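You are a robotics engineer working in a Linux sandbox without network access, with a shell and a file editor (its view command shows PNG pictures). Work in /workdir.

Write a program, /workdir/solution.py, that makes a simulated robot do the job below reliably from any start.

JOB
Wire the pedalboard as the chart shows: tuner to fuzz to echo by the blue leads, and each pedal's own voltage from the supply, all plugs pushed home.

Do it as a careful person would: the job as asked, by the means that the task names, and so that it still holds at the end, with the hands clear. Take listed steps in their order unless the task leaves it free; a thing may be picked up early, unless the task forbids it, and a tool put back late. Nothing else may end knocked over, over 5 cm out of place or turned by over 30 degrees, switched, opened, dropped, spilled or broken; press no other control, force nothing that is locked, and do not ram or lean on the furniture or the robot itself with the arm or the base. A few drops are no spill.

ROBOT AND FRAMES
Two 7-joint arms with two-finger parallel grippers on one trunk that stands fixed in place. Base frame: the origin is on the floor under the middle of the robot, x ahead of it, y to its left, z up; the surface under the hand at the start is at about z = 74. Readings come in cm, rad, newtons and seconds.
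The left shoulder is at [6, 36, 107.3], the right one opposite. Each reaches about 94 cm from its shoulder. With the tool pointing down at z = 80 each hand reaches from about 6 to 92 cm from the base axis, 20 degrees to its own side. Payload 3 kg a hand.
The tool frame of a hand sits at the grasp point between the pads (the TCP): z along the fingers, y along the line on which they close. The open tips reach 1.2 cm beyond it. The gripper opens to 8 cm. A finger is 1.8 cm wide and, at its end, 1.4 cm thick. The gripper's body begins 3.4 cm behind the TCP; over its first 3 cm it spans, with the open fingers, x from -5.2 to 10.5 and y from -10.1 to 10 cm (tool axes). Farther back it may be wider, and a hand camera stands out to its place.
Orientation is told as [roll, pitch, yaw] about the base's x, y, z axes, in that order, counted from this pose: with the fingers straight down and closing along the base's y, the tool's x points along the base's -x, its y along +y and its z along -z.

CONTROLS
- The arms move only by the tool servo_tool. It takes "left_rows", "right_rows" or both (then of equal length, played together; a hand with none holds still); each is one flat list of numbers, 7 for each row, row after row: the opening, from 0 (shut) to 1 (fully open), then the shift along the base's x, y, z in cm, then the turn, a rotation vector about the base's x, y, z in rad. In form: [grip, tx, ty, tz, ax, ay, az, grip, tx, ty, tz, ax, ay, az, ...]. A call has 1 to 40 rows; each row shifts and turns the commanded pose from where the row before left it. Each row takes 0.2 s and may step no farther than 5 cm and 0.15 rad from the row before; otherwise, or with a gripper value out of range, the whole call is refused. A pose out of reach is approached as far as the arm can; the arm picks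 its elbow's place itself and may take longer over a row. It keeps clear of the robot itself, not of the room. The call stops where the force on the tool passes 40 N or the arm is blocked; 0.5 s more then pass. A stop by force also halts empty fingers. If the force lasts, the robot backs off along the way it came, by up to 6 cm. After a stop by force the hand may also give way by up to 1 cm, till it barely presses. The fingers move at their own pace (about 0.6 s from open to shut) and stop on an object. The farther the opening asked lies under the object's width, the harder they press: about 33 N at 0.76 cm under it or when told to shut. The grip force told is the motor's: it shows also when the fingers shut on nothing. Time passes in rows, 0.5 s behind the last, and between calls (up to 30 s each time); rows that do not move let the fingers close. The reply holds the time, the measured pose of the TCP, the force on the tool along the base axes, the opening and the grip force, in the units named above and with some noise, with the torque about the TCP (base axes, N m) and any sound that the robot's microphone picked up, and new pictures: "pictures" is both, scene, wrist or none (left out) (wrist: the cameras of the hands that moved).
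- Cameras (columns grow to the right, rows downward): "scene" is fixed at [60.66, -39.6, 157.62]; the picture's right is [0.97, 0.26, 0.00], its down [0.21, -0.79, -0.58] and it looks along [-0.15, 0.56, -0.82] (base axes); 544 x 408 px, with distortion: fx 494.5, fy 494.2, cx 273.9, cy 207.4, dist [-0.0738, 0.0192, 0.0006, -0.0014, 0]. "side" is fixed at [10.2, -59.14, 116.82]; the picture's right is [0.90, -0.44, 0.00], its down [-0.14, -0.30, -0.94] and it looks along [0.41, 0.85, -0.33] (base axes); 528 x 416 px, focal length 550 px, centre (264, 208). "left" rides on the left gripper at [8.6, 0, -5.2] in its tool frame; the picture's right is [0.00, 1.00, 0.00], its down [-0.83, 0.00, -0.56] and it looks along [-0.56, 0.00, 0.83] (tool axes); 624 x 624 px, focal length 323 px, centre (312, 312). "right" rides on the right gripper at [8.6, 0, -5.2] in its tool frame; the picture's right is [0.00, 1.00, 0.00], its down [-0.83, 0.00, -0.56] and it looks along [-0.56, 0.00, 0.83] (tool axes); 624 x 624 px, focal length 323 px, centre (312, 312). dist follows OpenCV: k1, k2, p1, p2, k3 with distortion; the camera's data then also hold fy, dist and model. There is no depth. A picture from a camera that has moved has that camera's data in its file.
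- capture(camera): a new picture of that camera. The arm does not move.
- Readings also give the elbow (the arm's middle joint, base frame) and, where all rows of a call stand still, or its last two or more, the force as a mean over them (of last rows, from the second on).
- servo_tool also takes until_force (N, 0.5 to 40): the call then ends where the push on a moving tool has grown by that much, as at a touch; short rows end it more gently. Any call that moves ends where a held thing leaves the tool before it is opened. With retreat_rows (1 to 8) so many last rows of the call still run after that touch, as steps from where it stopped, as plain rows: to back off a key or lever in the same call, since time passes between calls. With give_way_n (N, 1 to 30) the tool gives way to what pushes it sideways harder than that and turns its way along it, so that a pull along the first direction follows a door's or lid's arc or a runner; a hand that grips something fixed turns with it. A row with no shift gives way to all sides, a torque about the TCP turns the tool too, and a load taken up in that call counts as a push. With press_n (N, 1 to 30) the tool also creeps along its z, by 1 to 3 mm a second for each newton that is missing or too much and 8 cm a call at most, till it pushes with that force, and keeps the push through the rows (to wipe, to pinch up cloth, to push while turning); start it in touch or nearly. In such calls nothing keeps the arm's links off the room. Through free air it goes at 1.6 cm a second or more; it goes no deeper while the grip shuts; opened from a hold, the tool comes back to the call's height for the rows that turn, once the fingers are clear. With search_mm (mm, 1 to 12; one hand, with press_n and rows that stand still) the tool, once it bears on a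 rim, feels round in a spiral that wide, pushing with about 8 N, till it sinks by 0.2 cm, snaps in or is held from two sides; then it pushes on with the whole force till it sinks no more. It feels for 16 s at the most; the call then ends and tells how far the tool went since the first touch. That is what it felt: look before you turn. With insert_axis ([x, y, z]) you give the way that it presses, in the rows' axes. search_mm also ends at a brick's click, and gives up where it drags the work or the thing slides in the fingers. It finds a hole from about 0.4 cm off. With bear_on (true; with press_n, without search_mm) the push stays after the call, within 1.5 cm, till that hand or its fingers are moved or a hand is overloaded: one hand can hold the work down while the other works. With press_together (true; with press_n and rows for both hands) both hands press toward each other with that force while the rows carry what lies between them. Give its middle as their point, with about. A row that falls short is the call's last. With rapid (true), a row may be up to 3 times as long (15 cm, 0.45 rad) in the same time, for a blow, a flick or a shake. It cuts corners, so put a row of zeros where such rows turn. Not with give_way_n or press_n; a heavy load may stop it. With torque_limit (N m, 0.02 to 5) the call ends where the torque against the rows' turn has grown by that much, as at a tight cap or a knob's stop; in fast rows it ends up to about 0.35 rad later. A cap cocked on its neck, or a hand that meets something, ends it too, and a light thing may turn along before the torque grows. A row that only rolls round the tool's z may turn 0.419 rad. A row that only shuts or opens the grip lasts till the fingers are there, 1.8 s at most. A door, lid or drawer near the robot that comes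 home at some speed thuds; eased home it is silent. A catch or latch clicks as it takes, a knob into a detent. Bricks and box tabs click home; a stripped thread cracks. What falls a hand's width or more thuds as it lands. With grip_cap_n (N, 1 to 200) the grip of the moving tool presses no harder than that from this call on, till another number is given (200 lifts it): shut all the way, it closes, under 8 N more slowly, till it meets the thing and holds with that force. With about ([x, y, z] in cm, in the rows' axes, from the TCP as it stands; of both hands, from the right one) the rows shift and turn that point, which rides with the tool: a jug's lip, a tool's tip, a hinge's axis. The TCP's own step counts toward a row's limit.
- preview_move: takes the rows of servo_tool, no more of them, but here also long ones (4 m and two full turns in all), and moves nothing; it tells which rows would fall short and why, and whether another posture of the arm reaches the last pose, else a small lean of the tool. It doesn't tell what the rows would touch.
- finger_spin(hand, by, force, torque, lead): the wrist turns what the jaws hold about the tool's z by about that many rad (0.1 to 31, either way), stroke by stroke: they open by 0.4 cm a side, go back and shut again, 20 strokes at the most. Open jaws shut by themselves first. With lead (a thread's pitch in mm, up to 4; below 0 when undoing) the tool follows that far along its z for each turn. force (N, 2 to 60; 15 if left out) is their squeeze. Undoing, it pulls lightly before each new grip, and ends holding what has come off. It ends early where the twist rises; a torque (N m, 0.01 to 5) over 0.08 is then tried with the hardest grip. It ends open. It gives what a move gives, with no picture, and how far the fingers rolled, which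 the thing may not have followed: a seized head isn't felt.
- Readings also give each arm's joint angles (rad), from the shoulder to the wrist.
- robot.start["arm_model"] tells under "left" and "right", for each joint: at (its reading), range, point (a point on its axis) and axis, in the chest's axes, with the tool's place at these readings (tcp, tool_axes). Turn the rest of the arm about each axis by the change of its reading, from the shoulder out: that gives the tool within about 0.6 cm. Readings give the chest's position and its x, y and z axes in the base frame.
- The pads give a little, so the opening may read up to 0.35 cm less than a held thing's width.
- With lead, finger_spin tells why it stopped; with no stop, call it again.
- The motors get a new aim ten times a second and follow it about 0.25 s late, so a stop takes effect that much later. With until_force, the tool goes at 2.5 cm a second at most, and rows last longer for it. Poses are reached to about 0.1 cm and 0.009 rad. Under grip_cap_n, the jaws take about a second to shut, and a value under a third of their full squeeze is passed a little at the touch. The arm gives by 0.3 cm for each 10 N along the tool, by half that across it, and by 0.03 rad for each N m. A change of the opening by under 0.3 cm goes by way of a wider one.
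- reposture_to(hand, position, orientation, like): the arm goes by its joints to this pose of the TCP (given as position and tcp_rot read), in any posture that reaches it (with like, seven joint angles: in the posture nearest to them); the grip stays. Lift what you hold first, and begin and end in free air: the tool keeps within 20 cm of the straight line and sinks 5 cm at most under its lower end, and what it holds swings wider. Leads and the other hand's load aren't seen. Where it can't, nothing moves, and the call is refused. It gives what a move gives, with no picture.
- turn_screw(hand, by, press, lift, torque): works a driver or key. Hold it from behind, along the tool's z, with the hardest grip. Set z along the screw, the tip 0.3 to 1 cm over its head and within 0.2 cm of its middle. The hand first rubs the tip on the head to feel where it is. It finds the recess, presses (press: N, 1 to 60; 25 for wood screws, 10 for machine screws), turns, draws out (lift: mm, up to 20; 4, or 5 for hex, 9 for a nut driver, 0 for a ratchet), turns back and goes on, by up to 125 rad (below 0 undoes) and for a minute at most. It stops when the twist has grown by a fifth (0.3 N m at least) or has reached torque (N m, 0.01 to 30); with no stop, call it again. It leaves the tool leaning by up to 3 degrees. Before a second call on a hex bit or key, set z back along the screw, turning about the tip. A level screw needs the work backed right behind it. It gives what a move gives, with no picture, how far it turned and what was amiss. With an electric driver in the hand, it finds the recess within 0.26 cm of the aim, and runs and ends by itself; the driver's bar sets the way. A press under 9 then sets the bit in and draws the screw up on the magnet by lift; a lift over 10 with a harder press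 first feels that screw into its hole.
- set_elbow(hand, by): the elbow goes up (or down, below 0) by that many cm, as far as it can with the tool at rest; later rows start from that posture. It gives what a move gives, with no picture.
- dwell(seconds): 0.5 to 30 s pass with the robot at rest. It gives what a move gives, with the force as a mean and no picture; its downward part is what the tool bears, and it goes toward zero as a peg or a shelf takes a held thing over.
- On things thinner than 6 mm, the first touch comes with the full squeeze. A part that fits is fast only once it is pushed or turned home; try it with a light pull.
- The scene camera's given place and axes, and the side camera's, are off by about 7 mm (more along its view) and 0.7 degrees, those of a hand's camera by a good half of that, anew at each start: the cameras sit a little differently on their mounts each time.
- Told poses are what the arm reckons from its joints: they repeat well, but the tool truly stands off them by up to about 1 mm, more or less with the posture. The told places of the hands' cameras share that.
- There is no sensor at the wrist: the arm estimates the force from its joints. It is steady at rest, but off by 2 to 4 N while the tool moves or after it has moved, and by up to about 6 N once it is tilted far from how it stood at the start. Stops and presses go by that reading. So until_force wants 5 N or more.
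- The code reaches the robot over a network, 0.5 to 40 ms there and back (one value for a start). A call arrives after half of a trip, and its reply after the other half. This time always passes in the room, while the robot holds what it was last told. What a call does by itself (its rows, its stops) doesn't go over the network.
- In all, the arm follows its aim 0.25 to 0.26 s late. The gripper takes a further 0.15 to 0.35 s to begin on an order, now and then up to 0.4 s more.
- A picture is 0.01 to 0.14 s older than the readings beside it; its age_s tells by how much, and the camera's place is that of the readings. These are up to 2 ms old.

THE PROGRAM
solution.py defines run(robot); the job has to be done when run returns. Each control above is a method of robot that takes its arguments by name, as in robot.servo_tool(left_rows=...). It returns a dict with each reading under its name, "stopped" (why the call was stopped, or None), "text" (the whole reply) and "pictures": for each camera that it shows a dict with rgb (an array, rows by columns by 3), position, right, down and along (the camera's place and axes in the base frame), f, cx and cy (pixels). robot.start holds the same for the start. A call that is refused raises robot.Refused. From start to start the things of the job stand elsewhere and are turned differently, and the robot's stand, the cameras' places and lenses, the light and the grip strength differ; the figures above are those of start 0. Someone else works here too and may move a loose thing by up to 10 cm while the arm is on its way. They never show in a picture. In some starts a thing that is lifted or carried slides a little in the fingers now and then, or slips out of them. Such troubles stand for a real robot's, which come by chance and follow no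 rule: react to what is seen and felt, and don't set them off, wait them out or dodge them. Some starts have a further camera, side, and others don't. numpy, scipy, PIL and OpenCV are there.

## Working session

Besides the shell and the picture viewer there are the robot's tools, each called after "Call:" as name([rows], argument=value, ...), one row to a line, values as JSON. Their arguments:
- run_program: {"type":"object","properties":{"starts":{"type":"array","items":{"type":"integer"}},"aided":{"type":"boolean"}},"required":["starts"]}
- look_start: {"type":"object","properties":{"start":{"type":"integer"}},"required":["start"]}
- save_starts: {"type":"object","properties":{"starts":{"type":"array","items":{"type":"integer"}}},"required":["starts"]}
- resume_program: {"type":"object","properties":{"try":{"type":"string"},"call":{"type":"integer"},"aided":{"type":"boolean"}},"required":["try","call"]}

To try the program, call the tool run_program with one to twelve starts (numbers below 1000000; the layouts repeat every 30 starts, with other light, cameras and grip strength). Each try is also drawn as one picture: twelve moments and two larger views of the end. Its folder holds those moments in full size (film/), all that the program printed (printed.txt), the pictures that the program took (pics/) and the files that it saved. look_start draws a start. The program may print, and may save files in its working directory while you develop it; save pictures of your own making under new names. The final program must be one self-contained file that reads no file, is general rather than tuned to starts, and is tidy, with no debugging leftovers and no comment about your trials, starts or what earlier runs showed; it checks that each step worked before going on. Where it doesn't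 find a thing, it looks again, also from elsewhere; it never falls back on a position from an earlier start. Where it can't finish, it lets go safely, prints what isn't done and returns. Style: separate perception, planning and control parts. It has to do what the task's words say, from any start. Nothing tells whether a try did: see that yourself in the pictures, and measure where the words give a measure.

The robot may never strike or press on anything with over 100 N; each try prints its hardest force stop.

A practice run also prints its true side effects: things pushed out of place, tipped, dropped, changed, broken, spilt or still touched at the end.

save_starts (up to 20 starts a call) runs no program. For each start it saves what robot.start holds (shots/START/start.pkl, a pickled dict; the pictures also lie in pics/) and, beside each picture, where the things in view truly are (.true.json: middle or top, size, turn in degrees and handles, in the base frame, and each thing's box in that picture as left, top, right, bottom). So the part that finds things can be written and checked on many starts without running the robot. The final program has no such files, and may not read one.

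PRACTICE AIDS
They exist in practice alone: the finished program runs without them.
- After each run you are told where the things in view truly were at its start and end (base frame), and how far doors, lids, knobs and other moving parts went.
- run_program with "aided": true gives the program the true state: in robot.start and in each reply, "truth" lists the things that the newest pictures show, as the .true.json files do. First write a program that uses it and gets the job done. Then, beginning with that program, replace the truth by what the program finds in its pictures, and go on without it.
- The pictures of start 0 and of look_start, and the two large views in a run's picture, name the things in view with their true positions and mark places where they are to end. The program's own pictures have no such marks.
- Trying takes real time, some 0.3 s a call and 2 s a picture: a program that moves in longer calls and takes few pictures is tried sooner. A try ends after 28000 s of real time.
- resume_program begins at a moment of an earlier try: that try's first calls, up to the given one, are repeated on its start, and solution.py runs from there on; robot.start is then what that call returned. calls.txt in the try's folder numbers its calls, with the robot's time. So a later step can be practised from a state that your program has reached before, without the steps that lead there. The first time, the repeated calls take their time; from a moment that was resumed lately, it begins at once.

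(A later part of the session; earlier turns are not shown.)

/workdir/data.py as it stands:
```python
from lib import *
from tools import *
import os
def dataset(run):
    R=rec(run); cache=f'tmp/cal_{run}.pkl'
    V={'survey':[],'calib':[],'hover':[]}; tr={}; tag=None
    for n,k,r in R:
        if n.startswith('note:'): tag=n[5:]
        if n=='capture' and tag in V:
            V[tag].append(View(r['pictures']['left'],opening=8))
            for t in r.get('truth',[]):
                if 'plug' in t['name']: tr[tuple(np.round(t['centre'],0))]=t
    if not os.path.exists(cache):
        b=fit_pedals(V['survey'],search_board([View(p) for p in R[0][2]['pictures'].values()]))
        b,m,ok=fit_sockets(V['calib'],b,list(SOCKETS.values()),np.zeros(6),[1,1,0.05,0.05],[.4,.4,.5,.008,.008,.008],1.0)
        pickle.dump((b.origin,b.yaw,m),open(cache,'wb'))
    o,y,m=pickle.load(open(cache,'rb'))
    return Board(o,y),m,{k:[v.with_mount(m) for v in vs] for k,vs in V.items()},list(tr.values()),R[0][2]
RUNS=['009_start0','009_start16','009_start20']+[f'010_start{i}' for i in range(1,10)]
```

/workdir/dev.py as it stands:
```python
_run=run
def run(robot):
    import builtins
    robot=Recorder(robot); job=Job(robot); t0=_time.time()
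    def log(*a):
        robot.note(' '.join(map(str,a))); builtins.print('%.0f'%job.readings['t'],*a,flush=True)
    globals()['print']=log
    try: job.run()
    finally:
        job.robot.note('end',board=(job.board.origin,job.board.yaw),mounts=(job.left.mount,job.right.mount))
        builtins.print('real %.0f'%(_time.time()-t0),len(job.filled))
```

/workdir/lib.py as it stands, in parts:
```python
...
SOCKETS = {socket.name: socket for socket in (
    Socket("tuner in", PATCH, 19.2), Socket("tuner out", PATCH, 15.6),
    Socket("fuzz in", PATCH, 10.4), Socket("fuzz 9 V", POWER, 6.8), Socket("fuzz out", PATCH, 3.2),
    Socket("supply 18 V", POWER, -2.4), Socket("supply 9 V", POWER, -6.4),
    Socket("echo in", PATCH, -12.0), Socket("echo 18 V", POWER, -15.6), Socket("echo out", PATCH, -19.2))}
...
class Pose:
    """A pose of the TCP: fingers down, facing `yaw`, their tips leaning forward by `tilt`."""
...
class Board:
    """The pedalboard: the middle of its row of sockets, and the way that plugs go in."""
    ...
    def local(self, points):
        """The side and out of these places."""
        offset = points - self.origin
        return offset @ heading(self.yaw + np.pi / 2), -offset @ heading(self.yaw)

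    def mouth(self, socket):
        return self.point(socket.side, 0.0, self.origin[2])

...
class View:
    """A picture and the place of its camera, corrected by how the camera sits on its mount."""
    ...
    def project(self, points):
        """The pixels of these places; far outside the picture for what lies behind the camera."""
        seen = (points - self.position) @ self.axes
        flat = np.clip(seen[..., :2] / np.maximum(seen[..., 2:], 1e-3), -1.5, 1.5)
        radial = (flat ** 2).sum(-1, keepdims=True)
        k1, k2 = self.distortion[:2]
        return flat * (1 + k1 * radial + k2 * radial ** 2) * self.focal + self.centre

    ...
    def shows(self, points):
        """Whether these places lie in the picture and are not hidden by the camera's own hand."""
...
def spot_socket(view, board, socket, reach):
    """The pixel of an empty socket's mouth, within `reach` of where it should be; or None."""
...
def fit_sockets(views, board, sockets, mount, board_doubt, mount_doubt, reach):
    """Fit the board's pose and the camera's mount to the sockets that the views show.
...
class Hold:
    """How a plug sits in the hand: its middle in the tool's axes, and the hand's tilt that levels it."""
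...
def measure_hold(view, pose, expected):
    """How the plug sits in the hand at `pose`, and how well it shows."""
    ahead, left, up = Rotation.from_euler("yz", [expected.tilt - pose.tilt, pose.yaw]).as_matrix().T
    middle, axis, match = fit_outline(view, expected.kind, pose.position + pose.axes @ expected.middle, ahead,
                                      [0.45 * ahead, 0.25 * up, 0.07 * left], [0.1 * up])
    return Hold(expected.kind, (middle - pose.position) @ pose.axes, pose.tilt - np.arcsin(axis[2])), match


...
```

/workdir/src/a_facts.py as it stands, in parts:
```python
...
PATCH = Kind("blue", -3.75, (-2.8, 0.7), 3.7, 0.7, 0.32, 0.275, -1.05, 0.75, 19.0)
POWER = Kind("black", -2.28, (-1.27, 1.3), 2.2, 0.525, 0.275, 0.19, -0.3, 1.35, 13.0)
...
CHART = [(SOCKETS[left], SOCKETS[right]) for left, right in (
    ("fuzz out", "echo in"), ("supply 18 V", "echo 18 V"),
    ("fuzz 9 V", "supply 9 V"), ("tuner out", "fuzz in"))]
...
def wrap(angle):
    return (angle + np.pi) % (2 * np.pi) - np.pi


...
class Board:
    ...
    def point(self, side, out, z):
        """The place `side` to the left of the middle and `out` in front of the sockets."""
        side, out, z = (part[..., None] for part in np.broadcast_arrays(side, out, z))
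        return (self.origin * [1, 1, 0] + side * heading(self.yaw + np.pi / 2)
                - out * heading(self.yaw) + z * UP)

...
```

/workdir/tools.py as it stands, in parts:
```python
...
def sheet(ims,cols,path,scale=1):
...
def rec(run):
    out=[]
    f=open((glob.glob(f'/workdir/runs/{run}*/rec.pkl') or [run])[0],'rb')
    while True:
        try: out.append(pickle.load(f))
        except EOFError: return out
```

Call:
run_program(starts=[1,2,7], aided=true)

```text
start 1: the program ran to its end; ended at 897 s after 472 calls; force stops 0; side effects: none; picture: runs/012_start1/film.png
truly, at the start (base frame, cm): blue patch lead middle [49.8, 21.6, 74.3]; patch plug middle [48.3, 33.0, 74.7], turned -3.0 degrees; patch plug middle [52.5, 32.8, 74.7], turned -3.0 degrees; blue patch lead middle [66.4, 14.3, 74.4]; patch plug middle [66.4, 2.8, 74.7], turned 170.0 degrees; patch plug middle [62.3, 3.5, 74.7], turned 168.0 degrees; black power lead middle [64.3, 16.1, 74.4]; power plug middle [61.1, 26.3, 74.5], turned 6.0 degrees; power plug middle [65.8, 26.4, 74.6], turned 6.0 degrees; black power lead middle [57.0, 1.2, 74.3]; power plug middle [64.1, -6.4, 74.5], turned -148.0 degrees; power plug middle [60.6, -8.6, 74.5], turned -148.0 degrees; door lever middle [33.9, 55.1, 102.1], turned to -0.0 degrees (shut 0.0, open 40.0); small valve middle [63.4, -18.4, 78.2], turned -30.0 degrees; rectifier valve middle [69.2, -18.4, 79.4], turned -65.0 degrees; fuse middle [57.5, -18.4, 76.0], turned -90.0 degrees
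truly, at the end (base frame, cm): blue patch lead middle [48.6, 8.3, 74.6]; patch plug middle [59.1, 4.1, 74.7], turned 84.0 degrees; patch plug middle [60.7, 9.6, 74.8], turned 85.0 degrees; blue patch lead middle [47.3, 5.0, 75.3]; patch plug middle [58.2, 6.0, 74.7], turned -89.0 degrees; patch plug middle [56.1, 11.8, 75.1], turned -47.0 degrees; black power lead middle [45.3, 13.2, 74.1]; power plug middle [54.5, 17.8, 74.7], turned -82.0 degrees; power plug middle [54.7, 16.0, 74.6], turned -58.0 degrees; black power lead middle [47.5, 2.0, 74.5]; power plug middle [57.5, 0.7, 74.6], turned 65.0 degrees; power plug middle [57.0, -0.5, 74.7], turned 74.0 degrees; pedalboard middle [76.9, 16.7, 77.9], turned -91.0 degrees; small valve middle [63.4, -18.4, 78.2], turned -30.0 degrees; fuse middle [57.5, -18.4, 76.0], turned -90.0 degrees; rectifier valve middle [69.2, -18.4, 79.4], turned -65.0 degrees
truly, parts that move: door lever turns from 0 (shut) to 40 (open) degrees: -0 at the start, -0 to -0 on the way, -0 at the end
aking a blue plug to echo in with the left hand.
192 Trouble: echo in is not where it was
202 Taking a blue plug to fuzz out with the left hand.
224 Trouble: fuzz out is not where it was
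233 Taking a black plug to echo 18 V with the left hand.
256 Trouble: echo 18 V is not where it was
267 Taking a black plug to echo 18 V with the left hand.
291 Trouble: echo 18 V is not where it was
301 Taking a black plug to supply 18 V with the left hand.
323 Trouble: supply 18 V is not where it was
332 Taking a black plug to supply 18 V with the left hand.
354 Trouble: supply 18 V is not where it was
364 Taking a black plug to echo 18 V with the left hand.
374 Trouble: something is in the way of the fingers
377 Taking a black plug to supply 18 V with the left hand.
401 Trouble: supply 18 V is not where it was
411 Taking a black plug to echo 18 V with the left hand.
432 Trouble: echo 18 V is not where it was
442 Taking a black plug to echo 18 V with the left hand.
464 Trouble: echo 18 V is not where it was
473 Taking a black plug to supply 18 V with the left hand.
496 Trouble: supply 18 V is not where it was
505 Taking a black plug to echo 18 V with the left hand.
526 Trouble: echo 18 V is not where it was
536 Taking a blue plug to echo in with the left hand.
544 Trouble: something is in the way of the fingers
548 Taking a blue plug to echo in with the left hand.
556 Trouble: something is in the way of the fingers
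560 Taking a black plug to supply 18 V with the left hand.
581 Trouble: supply 18 V is not where it was
590 Taking a blue plug to echo in with the left hand.
614 Trouble: echo in is not where it was
623 Taking a blue plug to echo in with the left hand.
644 Trouble: echo in is not where it was
653 Taking a blue plug to fuzz out with the left hand.
674 Trouble: fuzz out is not where it was
683 Taking a blue plug to fuzz out with the left hand.
703 Trouble: fuzz out is not where it was
713 Taking a blue plug to fuzz out with the left hand.
735 Trouble: fuzz out is not where it was
745 Taking a blue plug to fuzz out with the left hand.
766 Trouble: fuzz out is not where it was
776 Taking a blue plug to echo in with the left hand.
798 Trouble: echo in is not where it was
807 Taking a blue plug to fuzz out with the left hand.
829 Trouble: fuzz out is not where it was
839 Taking a blue plug to echo in with the left hand.
859 Trouble: echo in is not where it was
868 Taking a blue plug to echo in with the left hand.
889 Trouble: echo in is not where it was
real 2912 0

start 2: the program ran to its end; ended at 891 s after 471 calls; force stops 1, the hardest at 40 N; side effects: none; picture: runs/012_start2/film.png
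truly, at the start (base frame, cm): blue patch lead middle [38.5, 25.1, 74.3]; patch plug middle [39.0, 36.6, 74.7], turned -13.0 degrees; patch plug middle [43.1, 35.7, 74.7], turned -13.0 degrees; blue patch lead middle [43.5, 5.1, 74.7]; patch plug middle [52.0, -2.6, 74.7], turned -141.0 degrees; patch plug middle [48.7, -5.3, 74.7], turned -141.0 degrees; black power lead middle [50.1, 26.6, 74.3]; power plug middle [48.8, 37.0, 74.5], turned -4.0 degrees; power plug middle [53.0, 36.7, 74.5], turned -4.0 degrees; black power lead middle [43.6, 10.2, 74.3]; power plug middle [41.8, -0.1, 74.5], turned 158.0 degrees; power plug middle [37.9, 1.5, 74.5], turned 158.0 degrees; rectifier valve middle [59.2, -18.4, 79.4], turned -65.0 degrees; power valve middle [65.0, -18.4, 78.7], turned -50.0 degrees; power valve middle [65.0, -23.6, 78.7], turned -145.0 degrees; small valve middle [53.4, -18.4, 78.2], turned -30.0 degrees
truly, at the end (base frame, cm): blue patch lead middle [32.5, 20.0, 73.9]; patch plug middle [42.3, 25.7, 74.7], turned -69.0 degrees; patch plug middle [42.9, 24.0, 74.7], turned -59.0 degrees; blue patch lead middle [35.6, 1.7, 74.2]; patch plug middle [46.4, 1.0, 74.7], turned -98.0 degrees; patch plug middle [46.9, 3.1, 74.7], turned -80.0 degrees; black power lead middle [35.6, -1.8, 74.3]; power plug middle [45.8, -3.3, 74.8], turned -93.0 degrees; power plug middle [45.4, -0.1, 74.5], turned -99.0 degrees; black power lead middle [53.6, 15.3, 74.3]; power plug middle [51.4, 5.1, 74.5], turned 163.0 degrees; power plug middle [49.9, 6.0, 74.5], turned 167.0 degrees; fuse middle [47.5, -18.4, 76.0], turned -90.0 degrees; small valve middle [53.4, -18.4, 78.2], turned -30.0 degrees; rectifier valve middle [59.2, -18.4, 79.4], turned -65.0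 degrees; pilot bulb middle [47.5, -23.6, 76.5], turned -90.0 degrees
truly, parts that move: door lever turns from 0 (shut) to 40 (open) degrees: -0 at the start, -0 to -0 on the way, -0 at the end
 hand.
136 Trouble: echo in is not where it was
145 Taking a blue plug to fuzz out with the left hand.
166 Trouble: fuzz out is not where it was
175 Taking a blue plug to fuzz out with the left hand.
199 Trouble: fuzz out is not where it was
208 Taking a blue plug to echo in with the left hand.
235 Trouble: echo in is not where it was
245 Taking a blue plug to fuzz out with the left hand.
265 Trouble: fuzz out is not where it was
274 Taking a black plug to echo 18 V with the left hand.
300 Trouble: echo 18 V is not where it was
310 Taking a black plug to echo 18 V with the left hand.
313 Trouble: there is no room for the fingers
315 Taking a blue plug to fuzz out with the left hand.
324 Trouble: something is in the way of the fingers
328 Drawing a lead into the open with the left hand.
345 Taking a blue plug to echo in with the left hand.
366 Trouble: echo in is not where it was
375 Taking a blue plug to fuzz out with the left hand.
396 Trouble: fuzz out is not where it was
406 Drawing a lead into the open with the left hand.
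427 Taking a blue plug to fuzz out with the left hand.
448 Trouble: fuzz out is not where it was
457 Taking a blue plug to echo in with the left hand.
477 Trouble: echo in is not where it was
487 Taking a blue plug to fuzz out with the left hand.
508 Trouble: fuzz out is not where it was
517 Taking a blue plug to echo in with the left hand.
538 Trouble: echo in is not where it was
548 Taking a blue plug to fuzz out with the left hand.
571 Trouble: fuzz out is not where it was
580 Taking a blue plug to echo in with the left hand.
600 Trouble: echo in is not where it was
609 Taking a blue plug to fuzz out with the left hand.
631 Trouble: fuzz out is not where it was
641 Taking a blue plug to echo in with the left hand.
662 Trouble: echo in is not where it was
671 Taking a blue plug to fuzz out with the left hand.
696 Trouble: fuzz out is not where it was
706 Taking a blue plug to echo in with the left hand.
729 Trouble: echo in is not where it was
738 Taking a blue plug to fuzz out with the left hand.
760 Trouble: fuzz out is not where it was
770 Taking a blue plug to fuzz out with the left hand.
790 Trouble: fuzz out is not where it was
800 Taking a blue plug to fuzz out with the left hand.
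821 Trouble: fuzz out is not where it was
831 Taking a blue plug to echo in with the left hand.
852 Trouble: echo in is not where it was
862 Taking a black plug to echo 18 V with the left hand.
883 Trouble: echo 18 V is not where it was
real 2890 0

start 7: the program ran to its end; ended at 934 s after 489 calls; force stops 0; side effects: pb power3 a on the floor; pb power3 b on the floor; picture: runs/012_start7/film.png
truly, at the start (base frame, cm): blue patch lead middle [56.7, 15.6, 74.3]; patch plug middle [49.7, 24.8, 74.7], turned 27.0 degrees; patch plug middle [53.4, 26.7, 74.7], turned 27.0 degrees; blue patch lead middle [57.7, 0.9, 74.3]; patch plug middle [63.8, -8.9, 74.7], turned -158.0 degrees; patch plug middle [59.9, -10.4, 74.7], turned -158.0 degrees; black power lead middle [62.9, 20.6, 74.3]; power plug middle [59.6, 30.6, 74.5], turned 7.0 degrees; power plug middle [63.7, 31.1, 74.5], turned 7.0 degrees; black power lead middle [48.5, 0.3, 74.3]; power plug middle [52.3, -9.4, 74.5], turned -170.0 degrees; power plug middle [48.2, -10.1, 74.5], turned -170.0 degrees; door lever middle [33.9, 55.1, 102.1], turned to -0.0 degrees (shut 0.0, open 40.0); fuse middle [57.5, -18.4, 76.0], turned -90.0 degrees; small valve middle [63.4, -18.4, 78.2], turned -30.0 degrees; pilot bulb middle [57.5, -23.6, 76.5], turned -90.0 degrees
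truly, at the end (base frame, cm): blue patch lead middle [48.5, 1.9, 74.5]; patch plug middle [59.7, 1.5, 74.7], turned -92.0 degrees; patch plug middle [59.1, 5.3, 74.8], turned -73.0 degrees; blue patch lead middle [64.2, 7.4, 74.5]; patch plug middle [57.7, 16.7, 74.7], turned -141.0 degrees; patch plug middle [60.0, 17.5, 75.0], turned -162.0 degrees; black power lead middle [51.5, 2.9, 74.5]; power plug middle [59.3, 11.5, 74.7], turned -68.0 degrees; power plug middle [62.9, -3.0, 74.6], turned -103.0 degrees; black power lead middle [47.2, -17.9, 0.3]; power plug middle [48.1, -30.7, 0.7], turned 18.0 degrees; power plug middle [58.0, -20.9, 0.6], turned 46.0 degrees; pedalboard middle [77.3, 13.7, 77.9], turned -90.0 degrees; small valve middle [63.4, -18.4, 78.2], turned -30.0 degrees; fuse middle [57.5, -18.4, 76.0], turned -90.0 degrees; wiring chart middle [91.3, 9.7, 87.7], turned -89.0 degrees
truly, parts that move: door lever turns from 0 (shut) to 40 (open) degrees: -0 at the start, -0 to -0 on the way, -0 at the end
 with the left hand.
165 Trouble: fuzz out is not where it was
174 Taking a blue plug to echo in with the left hand.
195 Trouble: echo in is not where it was
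205 Taking a blue plug to fuzz out with the left hand.
226 Trouble: fuzz out is not where it was
236 Taking a blue plug to echo in with the left hand.
256 Trouble: echo in is not where it was
265 Taking a blue plug to fuzz out with the left hand.
287 Trouble: fuzz out is not where it was
297 Taking a blue plug to fuzz out with the left hand.
316 Trouble: fuzz out is not where it was
325 Taking a blue plug to echo in with the left hand.
347 Trouble: echo in is not where it was
357 Taking a blue plug to echo in with the left hand.
379 Trouble: echo in is not where it was
389 Taking a black plug to supply 18 V with the left hand.
414 Trouble: supply 18 V is not where it was
423 Taking a blue plug to fuzz out with the left hand.
443 Trouble: fuzz out is not where it was
453 Taking a blue plug to fuzz out with the left hand.
475 Trouble: fuzz out is not where it was
484 Taking a blue plug to echo in with the left hand.
504 Trouble: echo in is not where it was
514 Taking a blue plug to fuzz out with the left hand.
535 Trouble: fuzz out is not where it was
544 Taking a blue plug to fuzz out with the left hand.
564 Trouble: fuzz out is not where it was
573 Taking a blue plug to echo in with the left hand.
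594 Trouble: echo in is not where it was
603 Taking a blue plug to fuzz out with the left hand.
624 Trouble: fuzz out is not where it was
633 Taking a blue plug to fuzz out with the left hand.
642 Trouble: something is in the way of the fingers
645 Taking a blue plug to echo in with the left hand.
666 Trouble: echo in is not where it was
675 Taking a blue plug to echo in with the left hand.
698 Trouble: echo in is not where it was
707 Taking a blue plug to fuzz out with the left hand.
732 Trouble: fuzz out is not where it was
741 Taking a blue plug to echo in with the left hand.
763 Trouble: echo in is not where it was
773 Taking a blue plug to fuzz out with the left hand.
794 Trouble: fuzz out is not where it was
804 Taking a blue plug to echo in with the left hand.
827 Trouble: echo in is not where it was
836 Taking a blue plug to echo in with the left hand.
859 Trouble: echo in is not where it was
868 Taking a blue plug to echo in with the left hand.
890 Trouble: echo in is not where it was
900 Taking a black plug to supply 18 V with the left hand.
926 Trouble: supply 18 V is not where it was
real 3001 0
```

```bash
cd /workdir
cat > ev.py <<'EOF'
from lib import *
from tools import *
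def events(run):
    """captures with context"""
    R=rec(run); last=dict(R[0][2]); note=''; out=[]; end=[k for n,k,r in R if n=='note:end']
    board=Board(*end[0]['board']) if end else None; mounts=dict(zip(('left','right'),end[0]['mounts'])) if end else {}
    for i,(n,k,r) in enumerate(R):
        if n.startswith('note:'): note=n[5:]; continue
        last.update({a:b for a,b in r.items() if a not in('pictures',)})
        if n=='capture' and k['camera'] in('left','right'):
            c=k['camera']; _,p,y=last[c+'_tcp_rot']
            out.append(dict(i=i,t=last['t'],note=note,cam=c,view=View(r['pictures'][c],mounts.get(c,np.zeros(6)),float(last[c+'_opening'])),pose=Pose(np.array(last[c+'_position']),y,-p),truth=r.get('truth',[]),opening=float(last[c+'_opening'])))
    return board,out,R
EOF
cat > t11.py <<'EOF'
from ev import *
b,E,R=events('012_start7')
ready=[e for e in E if e['opening']<1.5]
print(len(E),len(ready))
ims=[]
for e in ready[:3]+[e for e in ready if e['opening']<1.1][:2]:
    im=e['view'].rgb.copy()
    for s in SOCKETS.values(): cv2.circle(im,tuple(np.int32(e['view'].project(b.mouth(s)))),12,(0,255,0),1)
    ims.append(im[:,112:512])
sheet(ims,5,'tmp/a.png',1)
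for e in E:
    n=[np.round([*b.local(np.array(x['centre'])),x['centre'][2]]).astype(int).tolist() for x in e['truth'] if x['name']=='power plug']
    if e['pose'].position[2]>99 and 300<e['t']<560: print(int(e['t']),e['note'][:28],n)
EOF
python t11.py
```

```text
97 29
325 Trouble: fuzz out is not whe [[17, 11, 75], [17, 7, 75], [-23, 19, 74], [-24, 23, 75]]
356 Trouble: echo in is not wher [[17, 11, 75], [17, 7, 75], [-23, 19, 75], [-24, 23, 75]]
388 Trouble: echo in is not wher [[17, 11, 75], [17, 7, 75], [-23, 19, 75], [-24, 23, 75]]
422 Trouble: supply 18 V is not  [[17, 11, 75], [17, 7, 75], [-1, 12, 75], [-15, 9, 75]]
452 Trouble: fuzz out is not whe [[17, 11, 75], [17, 7, 75], [0, 10, 75], [-15, 9, 75]]
484 Trouble: fuzz out is not whe [[17, 11, 75], [17, 7, 75], [-44, 24, 1], [-35, 14, 1]]
513 Trouble: echo in is not wher [[17, 11, 75], [17, 7, 75], [-44, 24, 1], [-35, 14, 1]]
544 Trouble: fuzz out is not whe [[17, 11, 75], [17, 7, 75], [-44, 24, 1], [-35, 14, 1]]
```

View /workdir/tmp/a.png

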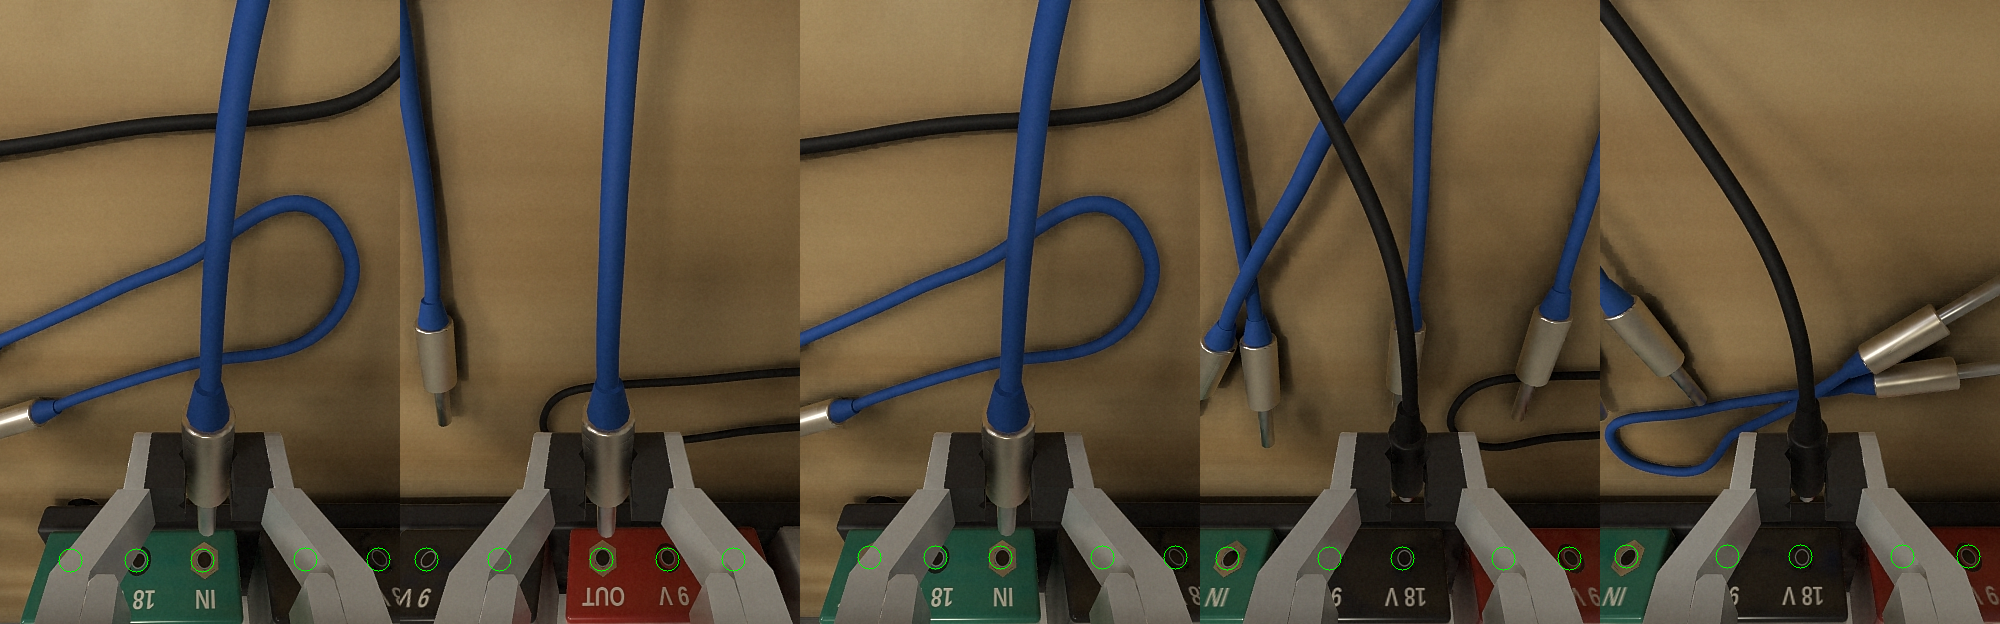

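```bash
cd /workdir && cat > t11.py <<'EOF'
from ev import *
b,E,R=events('012_start7')
ims=[e['view'].rgb[:520] for e in E if 450<e['t']<486]
sheet(ims,4,'tmp/a.png',0.75)
for run in ('012_start1','012_start2','012_start7'):
    b,E,R=events(run); st={PATCH:[],POWER:[]}; land={PATCH:[],POWER:[]}
    for e in E:
        if e['opening']>1.5: continue
        kind=PATCH if e['opening']>1.12 else POWER; p=e['pose']
        T=[x for x in e['truth'] if x['name']==('patch plug' if kind is PATCH else 'power plug') and np.linalg.norm(np.array(x['centre'])-p.position)<3]
        if not T: continue
        h0=Hold(kind,np.array([kind.hold,0,1.35-kind.radius]),p.tilt)
        h,q=measure_hold(e['view'],p,h0); c=(np.array(T[0]['centre'])-p.position)@p.axes
        v=e['view']; v.opening=None; s=min(SOCKETS.values(),key=lambda s:abs(s.side-b.local(p.position)[0]))
        b2,_,ok=fit_sockets([v],b,[s],np.zeros(6),[0.2,0.2,0.2,0.001],[0]*6,0.7) if 0 else (b,0,0)
        px=spot_socket(v,b,s,0.7)
        st[kind].append([*(h.middle-c),p.tilt-h.tilt,90-T[0]['tilt'],q,*((px-v.project(b.mouth(s))) if px is not None else (np.nan,np.nan)),c[0],c[2]])
    for k in st:
        a=np.array(st[k])
        if len(a): print(run,k.name,len(a),'nan',np.isnan(a[:,6]).sum(),'\n  mean',np.nanmean(a,0).round(2),'\n  std ',np.nanstd(a,0).round(2),'minq %.2f'%a[:,5].min())
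EOF
python t11.py
```

```text
012_start1 blue 17 nan 0 
  mean [-0.21  0.09 -0.13 -0.04  1.53  0.47  0.91 -0.26 -0.63  0.62] 
  std  [0.05 0.03 0.05 0.05 3.01 0.03 0.66 0.55 0.32 0.08] minq 0.43
012_start1 black 10 nan 0 
  mean [-0.21  0.07 -0.13 -0.05  4.1   0.42  0.42 -0.32 -0.01  0.78] 
  std  [0.14 0.03 0.11 0.06 3.99 0.06 0.61 0.41 0.34 0.22] minq 0.33
012_start2 blue 24 nan 0 
  mean [ 0.01  0.03 -0.05 -0.02  0.96  0.45  0.25 -0.08 -0.86  0.64] 
  std  [0.06 0.03 0.05 0.04 2.42 0.03 0.28 0.32 0.28 0.15] minq 0.39
012_start2 black 2 nan 0 
  mean [-0.03  0.01 -0.02  0.03 -0.5   0.37 -0.04  0.12 -0.38  0.87] 
  std  [0.06 0.03 0.07 0.01 0.5  0.04 0.   0.02 0.17 0.18] minq 0.33
012_start7 blue 27 nan 0 
  mean [-0.05  0.15 -0.11 -0.01  0.15  0.5   0.67 -0.7  -0.7   0.67] 
  std  [0.06 0.03 0.04 0.04 2.27 0.03 0.6  1.02 0.34 0.13] minq 0.42
012_start7 black 2 nan 0 
  mean [-0.17  0.16 -0.03  0.03  0.    0.41  1.55 -0.51 -0.2   0.83] 
  std  [0.03 0.   0.04 0.   0.   0.   0.51 0.65 0.13 0.06] minq 0.41
```

View /workdir/tmp/a.png

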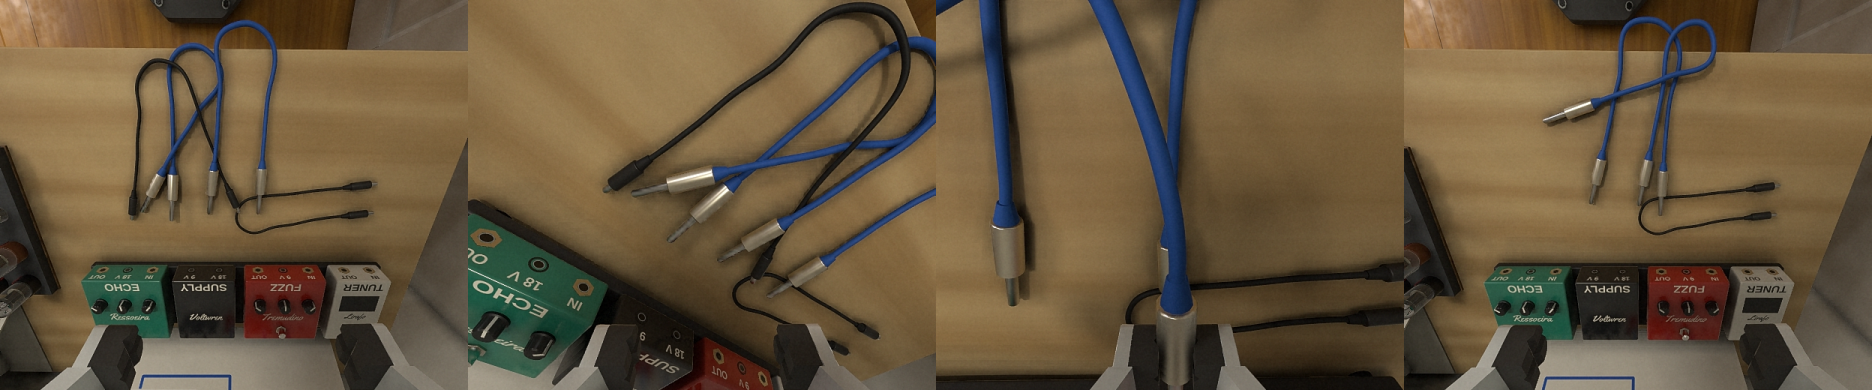

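```bash
cd /workdir && cat > t11.py <<'EOF'
from ev import *
for run in ('012_start1','012_start2','012_start7'):
    b,E,R=events(run); o={PATCH:'',POWER:''}; prev=None
    for k,e in enumerate(E):
        if e['opening']>1.5: continue
        kind=PATCH if e['opening']>1.12 else POWER; p=e['pose']; nm='patch plug' if kind is PATCH else 'power plug'
        land=b.local(np.array(R[e['i']-2][2]['left_position']))[0]
        s=min(SOCKETS.values(),key=lambda s:abs(s.side-b.local(p.position)[0])); w=[w for w in CHART if s in w][0]; sg=1 if s is w[1] else -1
        old=[np.array(x['centre']) for x in E[k-2]['truth'] if x['name']==nm]
        new=[x for x in E[k]['truth']+E[min(k+1,len(E)-1)]['truth']*0 if x['name']==nm and np.linalg.norm(np.array(x['centre'])-p.position)>3 and all(np.linalg.norm(x['centre']-c)>1 for c in old)]
        if len(new)==1:
            x=new[0]; sd,d=b.local(np.array(x['centre']))
            o[kind]+=' [%d|%d,%d,%d]'%(round(sg*(land-s.side)),round(sg*(sd-land)),round(d),sg*np.degrees(wrap(2*(np.radians(x['yaw']+90)-b.yaw))/2))
    print(run); [print('  ',k.name,v) for k,v in o.items()]
    for n,k,r in R:
        if n=='servo_tool' and r.get('stopped') and 'until' not in r['stopped'] : print('   stop',r['t'],r['stopped'][:90],np.round([*b.local(np.array(r['left_position'])),r['left_position'][2]],1),r['left_force'])
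    print('   heard',[(int(r['t']),l) for n,k,r in R if n=='servo_tool' for l in r['text'].split('\n') if 'heard' in l][:8])
EOF
python t11.py; head -30 runs/012_start7/calls.txt | cut -c1-100
```

```text
012_start1
   blue  [10|5,13,36] [-2|5,11,-7] [-4|11,11,11] [6|11,13,36] [-2|6,12,0] [8|7,13,35] [-2|4,11,-1] [2|-4,20,-21] [16|4,14,47] [8|6,12,28] [0|5,10,-3] [6|1,16,61]
   black  [-6|7,11,-6] [-4|9,11,1] [16|1,9,33] [16|0,8,22] [16|2,8,33] [-6|3,11,-17] [-6|9,13,17] [16|-5,10,22] [-2|-1,13,-15] [2|-4,16,-88]
   stop 138.2 stopped in row 14 (left hand): the force on the tool changed by as much as was asked; the  [-11.9  12.5  76.3] [-1.0, 0.4, 2.8]
   stop 229.2 stopped in row 15 (left hand): the force on the tool changed by as much as was asked; the  [ 3.2 12.5 76.6] [-1.6, -0.3, -0.1]
   stop 261.6 stopped in row 15 (left hand): the force on the tool changed by as much as was asked; the  [-15.6  12.6  76.3] [-0.7, -0.8, 1.2]
   stop 276.4 stopped in row 22 (left hand): the force on the tool changed by as much as was asked; the  [-15.9  12.8  75.6] [0.1, -0.5, 2.8]
   stop 373.5 stopped in row 22 (left hand): the force on the tool changed by as much as was asked; the  [-17.2   8.6  76.2] [-0.2, -0.7, 1.2]
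   stop 531.1 stopped in row 14 (left hand): the force on the tool changed by as much as was asked; the  [-15.7  12.5  76.3] [-0.2, -0.5, 1.8]
   stop 544.5 stopped in row 21 (left hand): the force on the tool changed by as much as was asked; the  [ 3.4 12.4 76.6] [0.2, -1.1, 1.7]
   stop 556.5 stopped in row 22 (left hand): the force on the tool changed by as much as was asked; the  [ 1.7 12.  76.6] [0.9, -1.1, 2.1]
   stop 586.4 stopped in row 15 (left hand): the force on the tool changed by as much as was asked; the  [-2.3 12.4 76.8] [-0.2, 0.3, 2.5]
   stop 648.9 stopped in row 14 (left hand): the force on the tool changed by as much as was asked; the  [-12.   12.5  76.6] [0.1, 0.2, 1.0]
   stop 678.6 stopped in row 15 (left hand): the force on the tool changed by as much as was asked; the  [ 3.2 12.5 76.6] [0.3, -0.6, 3.4]
   stop 708.3 stopped in row 14 (left hand): the force on the tool changed by as much as was asked; the  [ 3.2 12.5 76.8] [0.1, -0.7, 3.2]
   stop 770.9 stopped in row 14 (left hand): the force on the tool changed by as much as was asked; the  [ 3.3 12.5 76.6] [-0.1, -1.4, 0.9]
   stop 834.4 stopped in row 14 (left hand): the force on the tool changed by as much as was asked; the  [ 3.2 12.4 76.6] [-1.2, -0.8, 1.6]
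   stop 894.3 stopped in row 15 (left hand): the force on the tool changed by as much as was asked; the  [-11.9  12.5  76.6] [0.4, -1.9, 1.5]
   heard [(637, 'heard: thud')]
012_start2
   blue  [0|11,14,34] [16|2,19,57] [2|9,18,51] [-4|1,11,-17] [16|-6,20,84] [12|-16,12,-6] [16|0,14,38] [-10|9,12,-34] [0|8,13,18] [10|7,12,33] [10|4,13,31] [8|9,12,26] [10|4,12,30] [8|-7,11,15] [10|0,17,66] [12|-4,13,42] [10|3,17,65] [10|3,17,66] [8|-6,11,19]
   black  [-6|5,8,-2] [-4|6,11,-9]
   stop 140.5 stopped in row 14 (left hand): the force on the tool passed its limit at 40 N (the reading [-11.9  12.5  76.6] [-1.4, 1.1, 3.2]
   stop 153.9 stopped in row 22 (left hand): the force on the tool changed by as much as was asked; the  [ 3.  12.5 75.6] [-0.2, 1.0, 4.1]
   stop 170.4 stopped in row 14 (left hand): the force on the tool changed by as much as was asked; the  [ 3.2 12.4 76.6] [0.1, 0.1, 2.1]
   stop 219.8 stopped in row 22 (left hand): the force on the tool changed by as much as was asked; the  [-6.  19.5 75.3] [-0.7, 0.2, 2.3]
   stop 305.1 stopped in row 15 (left hand): the force on the tool changed by as much as was asked; the  [-15.6  12.4  76.6] [-0.4, 1.1, 3.9]
   stop 324.1 stopped in row 21 (left hand): the force on the tool changed by as much as was asked; the  [-12.2  12.3  76.5] [0.9, 1.3, 2.3]
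   stop 353.8 stopped in row 22 (left hand): the force on the tool changed by as much as was asked; the  [ 1.5  8.7 75.6] [-0.1, 0.6, 2.7]
   stop 371.2 stopped in row 14 (left hand): the force on the tool changed by as much as was asked; the  [-11.9  12.5  77.4] [0.2, 0.2, 1.4]
   stop 401.3 stopped in row 15 (left hand): the force on the tool changed by as much as was asked; the  [ 3.2 12.5 76.7] [-0.5, 0.1, 3.4]
   stop 435.7 stopped in row 22 (left hand): the force on the tool changed by as much as was asked; the  [-2.5 14.4 75.2] [-1.9, 0.1, 4.5]
   stop 666.3 stopped in row 14 (left hand): the force on the tool changed by as much as was asked; the  [-12.1  12.6  76.6] [-1.4, 0.6, 4.1]
   stop 857.2 stopped in row 14 (left hand): the force on the tool changed by as much as was asked; the  [-12.1  12.6  76.6] [1.4, 0.7, 1.1]
   heard []
012_start7
   blue  [6|7,13,19] [0|7,11,11] [6|8,13,30] [0|7,11,7] [6|5,10,15] [0|8,11,12] [6|8,14,31] [0|7,11,9] [0|6,11,6] [-2|6,10,0] [-2|3,10,-7] [6|1,11,2] [16|2,16,49] [6|-4,12,10] [-12|16,13,32] [16|-10,14,44] [-12|17,13,29] [16|-7,14,50] [-10|16,14,32] [-8|13,12,23] [-8|11,12,9]
   black  [14|-1,8,11] [14|1,8,15]
   stop 384.2 stopped in row 15 (left hand): the force on the tool changed by as much as was asked; the  [-12.1  12.6  76.6] [0.8, 0.3, 0.5]
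   stop 418.6 stopped in row 14 (left hand): the force on the tool changed by as much as was asked; the  [-2.5 12.6 76.8] [-0.3, 0.5, 1.7]
   stop 480.3 stopped in row 15 (left hand): the force on the tool changed by as much as was asked; the  [ 3.2 12.4 76.6] [-1.5, -0.9, 3.1]
   stop 568.5 stopped in row 14 (left hand): the force on the tool changed by as much as was asked; the  [ 3.2 12.5 76.7] [-0.5, 0.4, 2.0]
   stop 628.7 stopped in row 15 (left hand): the force on the tool changed by as much as was asked; the  [ 3.2 12.4 76.7] [-0.3, -0.5, 3.2]
   stop 641.7 stopped in row 21 (left hand): the force on the tool changed by as much as was asked; the  [ 3.  13.2 76.5] [-0.2, 0.1, 1.2]
   stop 736.6 stopped in row 14 (left hand): the force on the tool changed by as much as was asked; the  [ 3.2 12.4 76.7] [-0.6, -0.3, 1.0]
   stop 799.4 stopped in row 14 (left hand): the force on the tool changed by as much as was asked; the  [ 3.1 12.5 76.7] [0.1, 0.6, -0.6]
   heard [(467, 'heard: thud'), (470, 'heard: thud, thud')]
1 1.1 s reposture_to
2 2.8 s servo_tool
3 5.5 s servo_tool
4 5.5 s capture
5 7.4 s servo_tool
6 7.5 s capture
7 8.8 s servo_tool
8 8.8 s capture
9 11.5 s servo_tool
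10 11.6 s capture
11 13.5 s servo_tool
12 13.5 s capture
13 14.9 s servo_tool
14 14.9 s capture
15 16.4 s servo_tool
16 16.4 s capture
17 18.4 s servo_tool
18 18.4 s capture
19 21.0 s servo_tool
20 21.0 s capture
21 26.8 s servo_tool
22 26.8 s capture
23 27.7 s servo_tool
24 32.6 s servo_tool
25 33.8 s servo_tool
26 37.7 s servo_tool
27 42.6 s servo_tool
28 46.3 s servo_tool
29 47.7 s servo_tool
30 47.7 s capture
```

```bash
cd /workdir && cat > t11.py <<'EOF'
from data import *
ims=[]
for run,spots in (('010_start3',[(-10,12),(-6,13.5)]),('010_start4',[(-2.5,10.5),(-5.5,13.5)]),('010_start9',[(0,14.5),(3,14)])):
    b,m,V,T,s=dataset(run)
    for sd in spots:
        c=b.point(*sd,74.3); vs=sorted([v for k in V for v in V[k] if v.shows(c+np.array([[2,2,0],[-2,-2,0],[2,-2,0],[-2,2,0]])).all()],key=lambda v:np.linalg.norm(v.position-c))
        v=vs[0]; S,D=np.meshgrid(np.arange(4,-4,-0.025),np.arange(-4,4,0.025))
        im=cv2.remap(v.rgb,np.float32(v.project(b.point(sd[0]+S,sd[1]+D,74.3))),None,cv2.INTER_CUBIC)
        ims.append(np.uint8(np.clip(im*3.0,0,255))); print(np.linalg.norm(v.position-c).round(1),end=' ')
sheet(ims,6,'tmp/a.png',1)
EOF
python t11.py
```

```text
20.4 18.5 18.2 18.1 16.8 17.1 
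```

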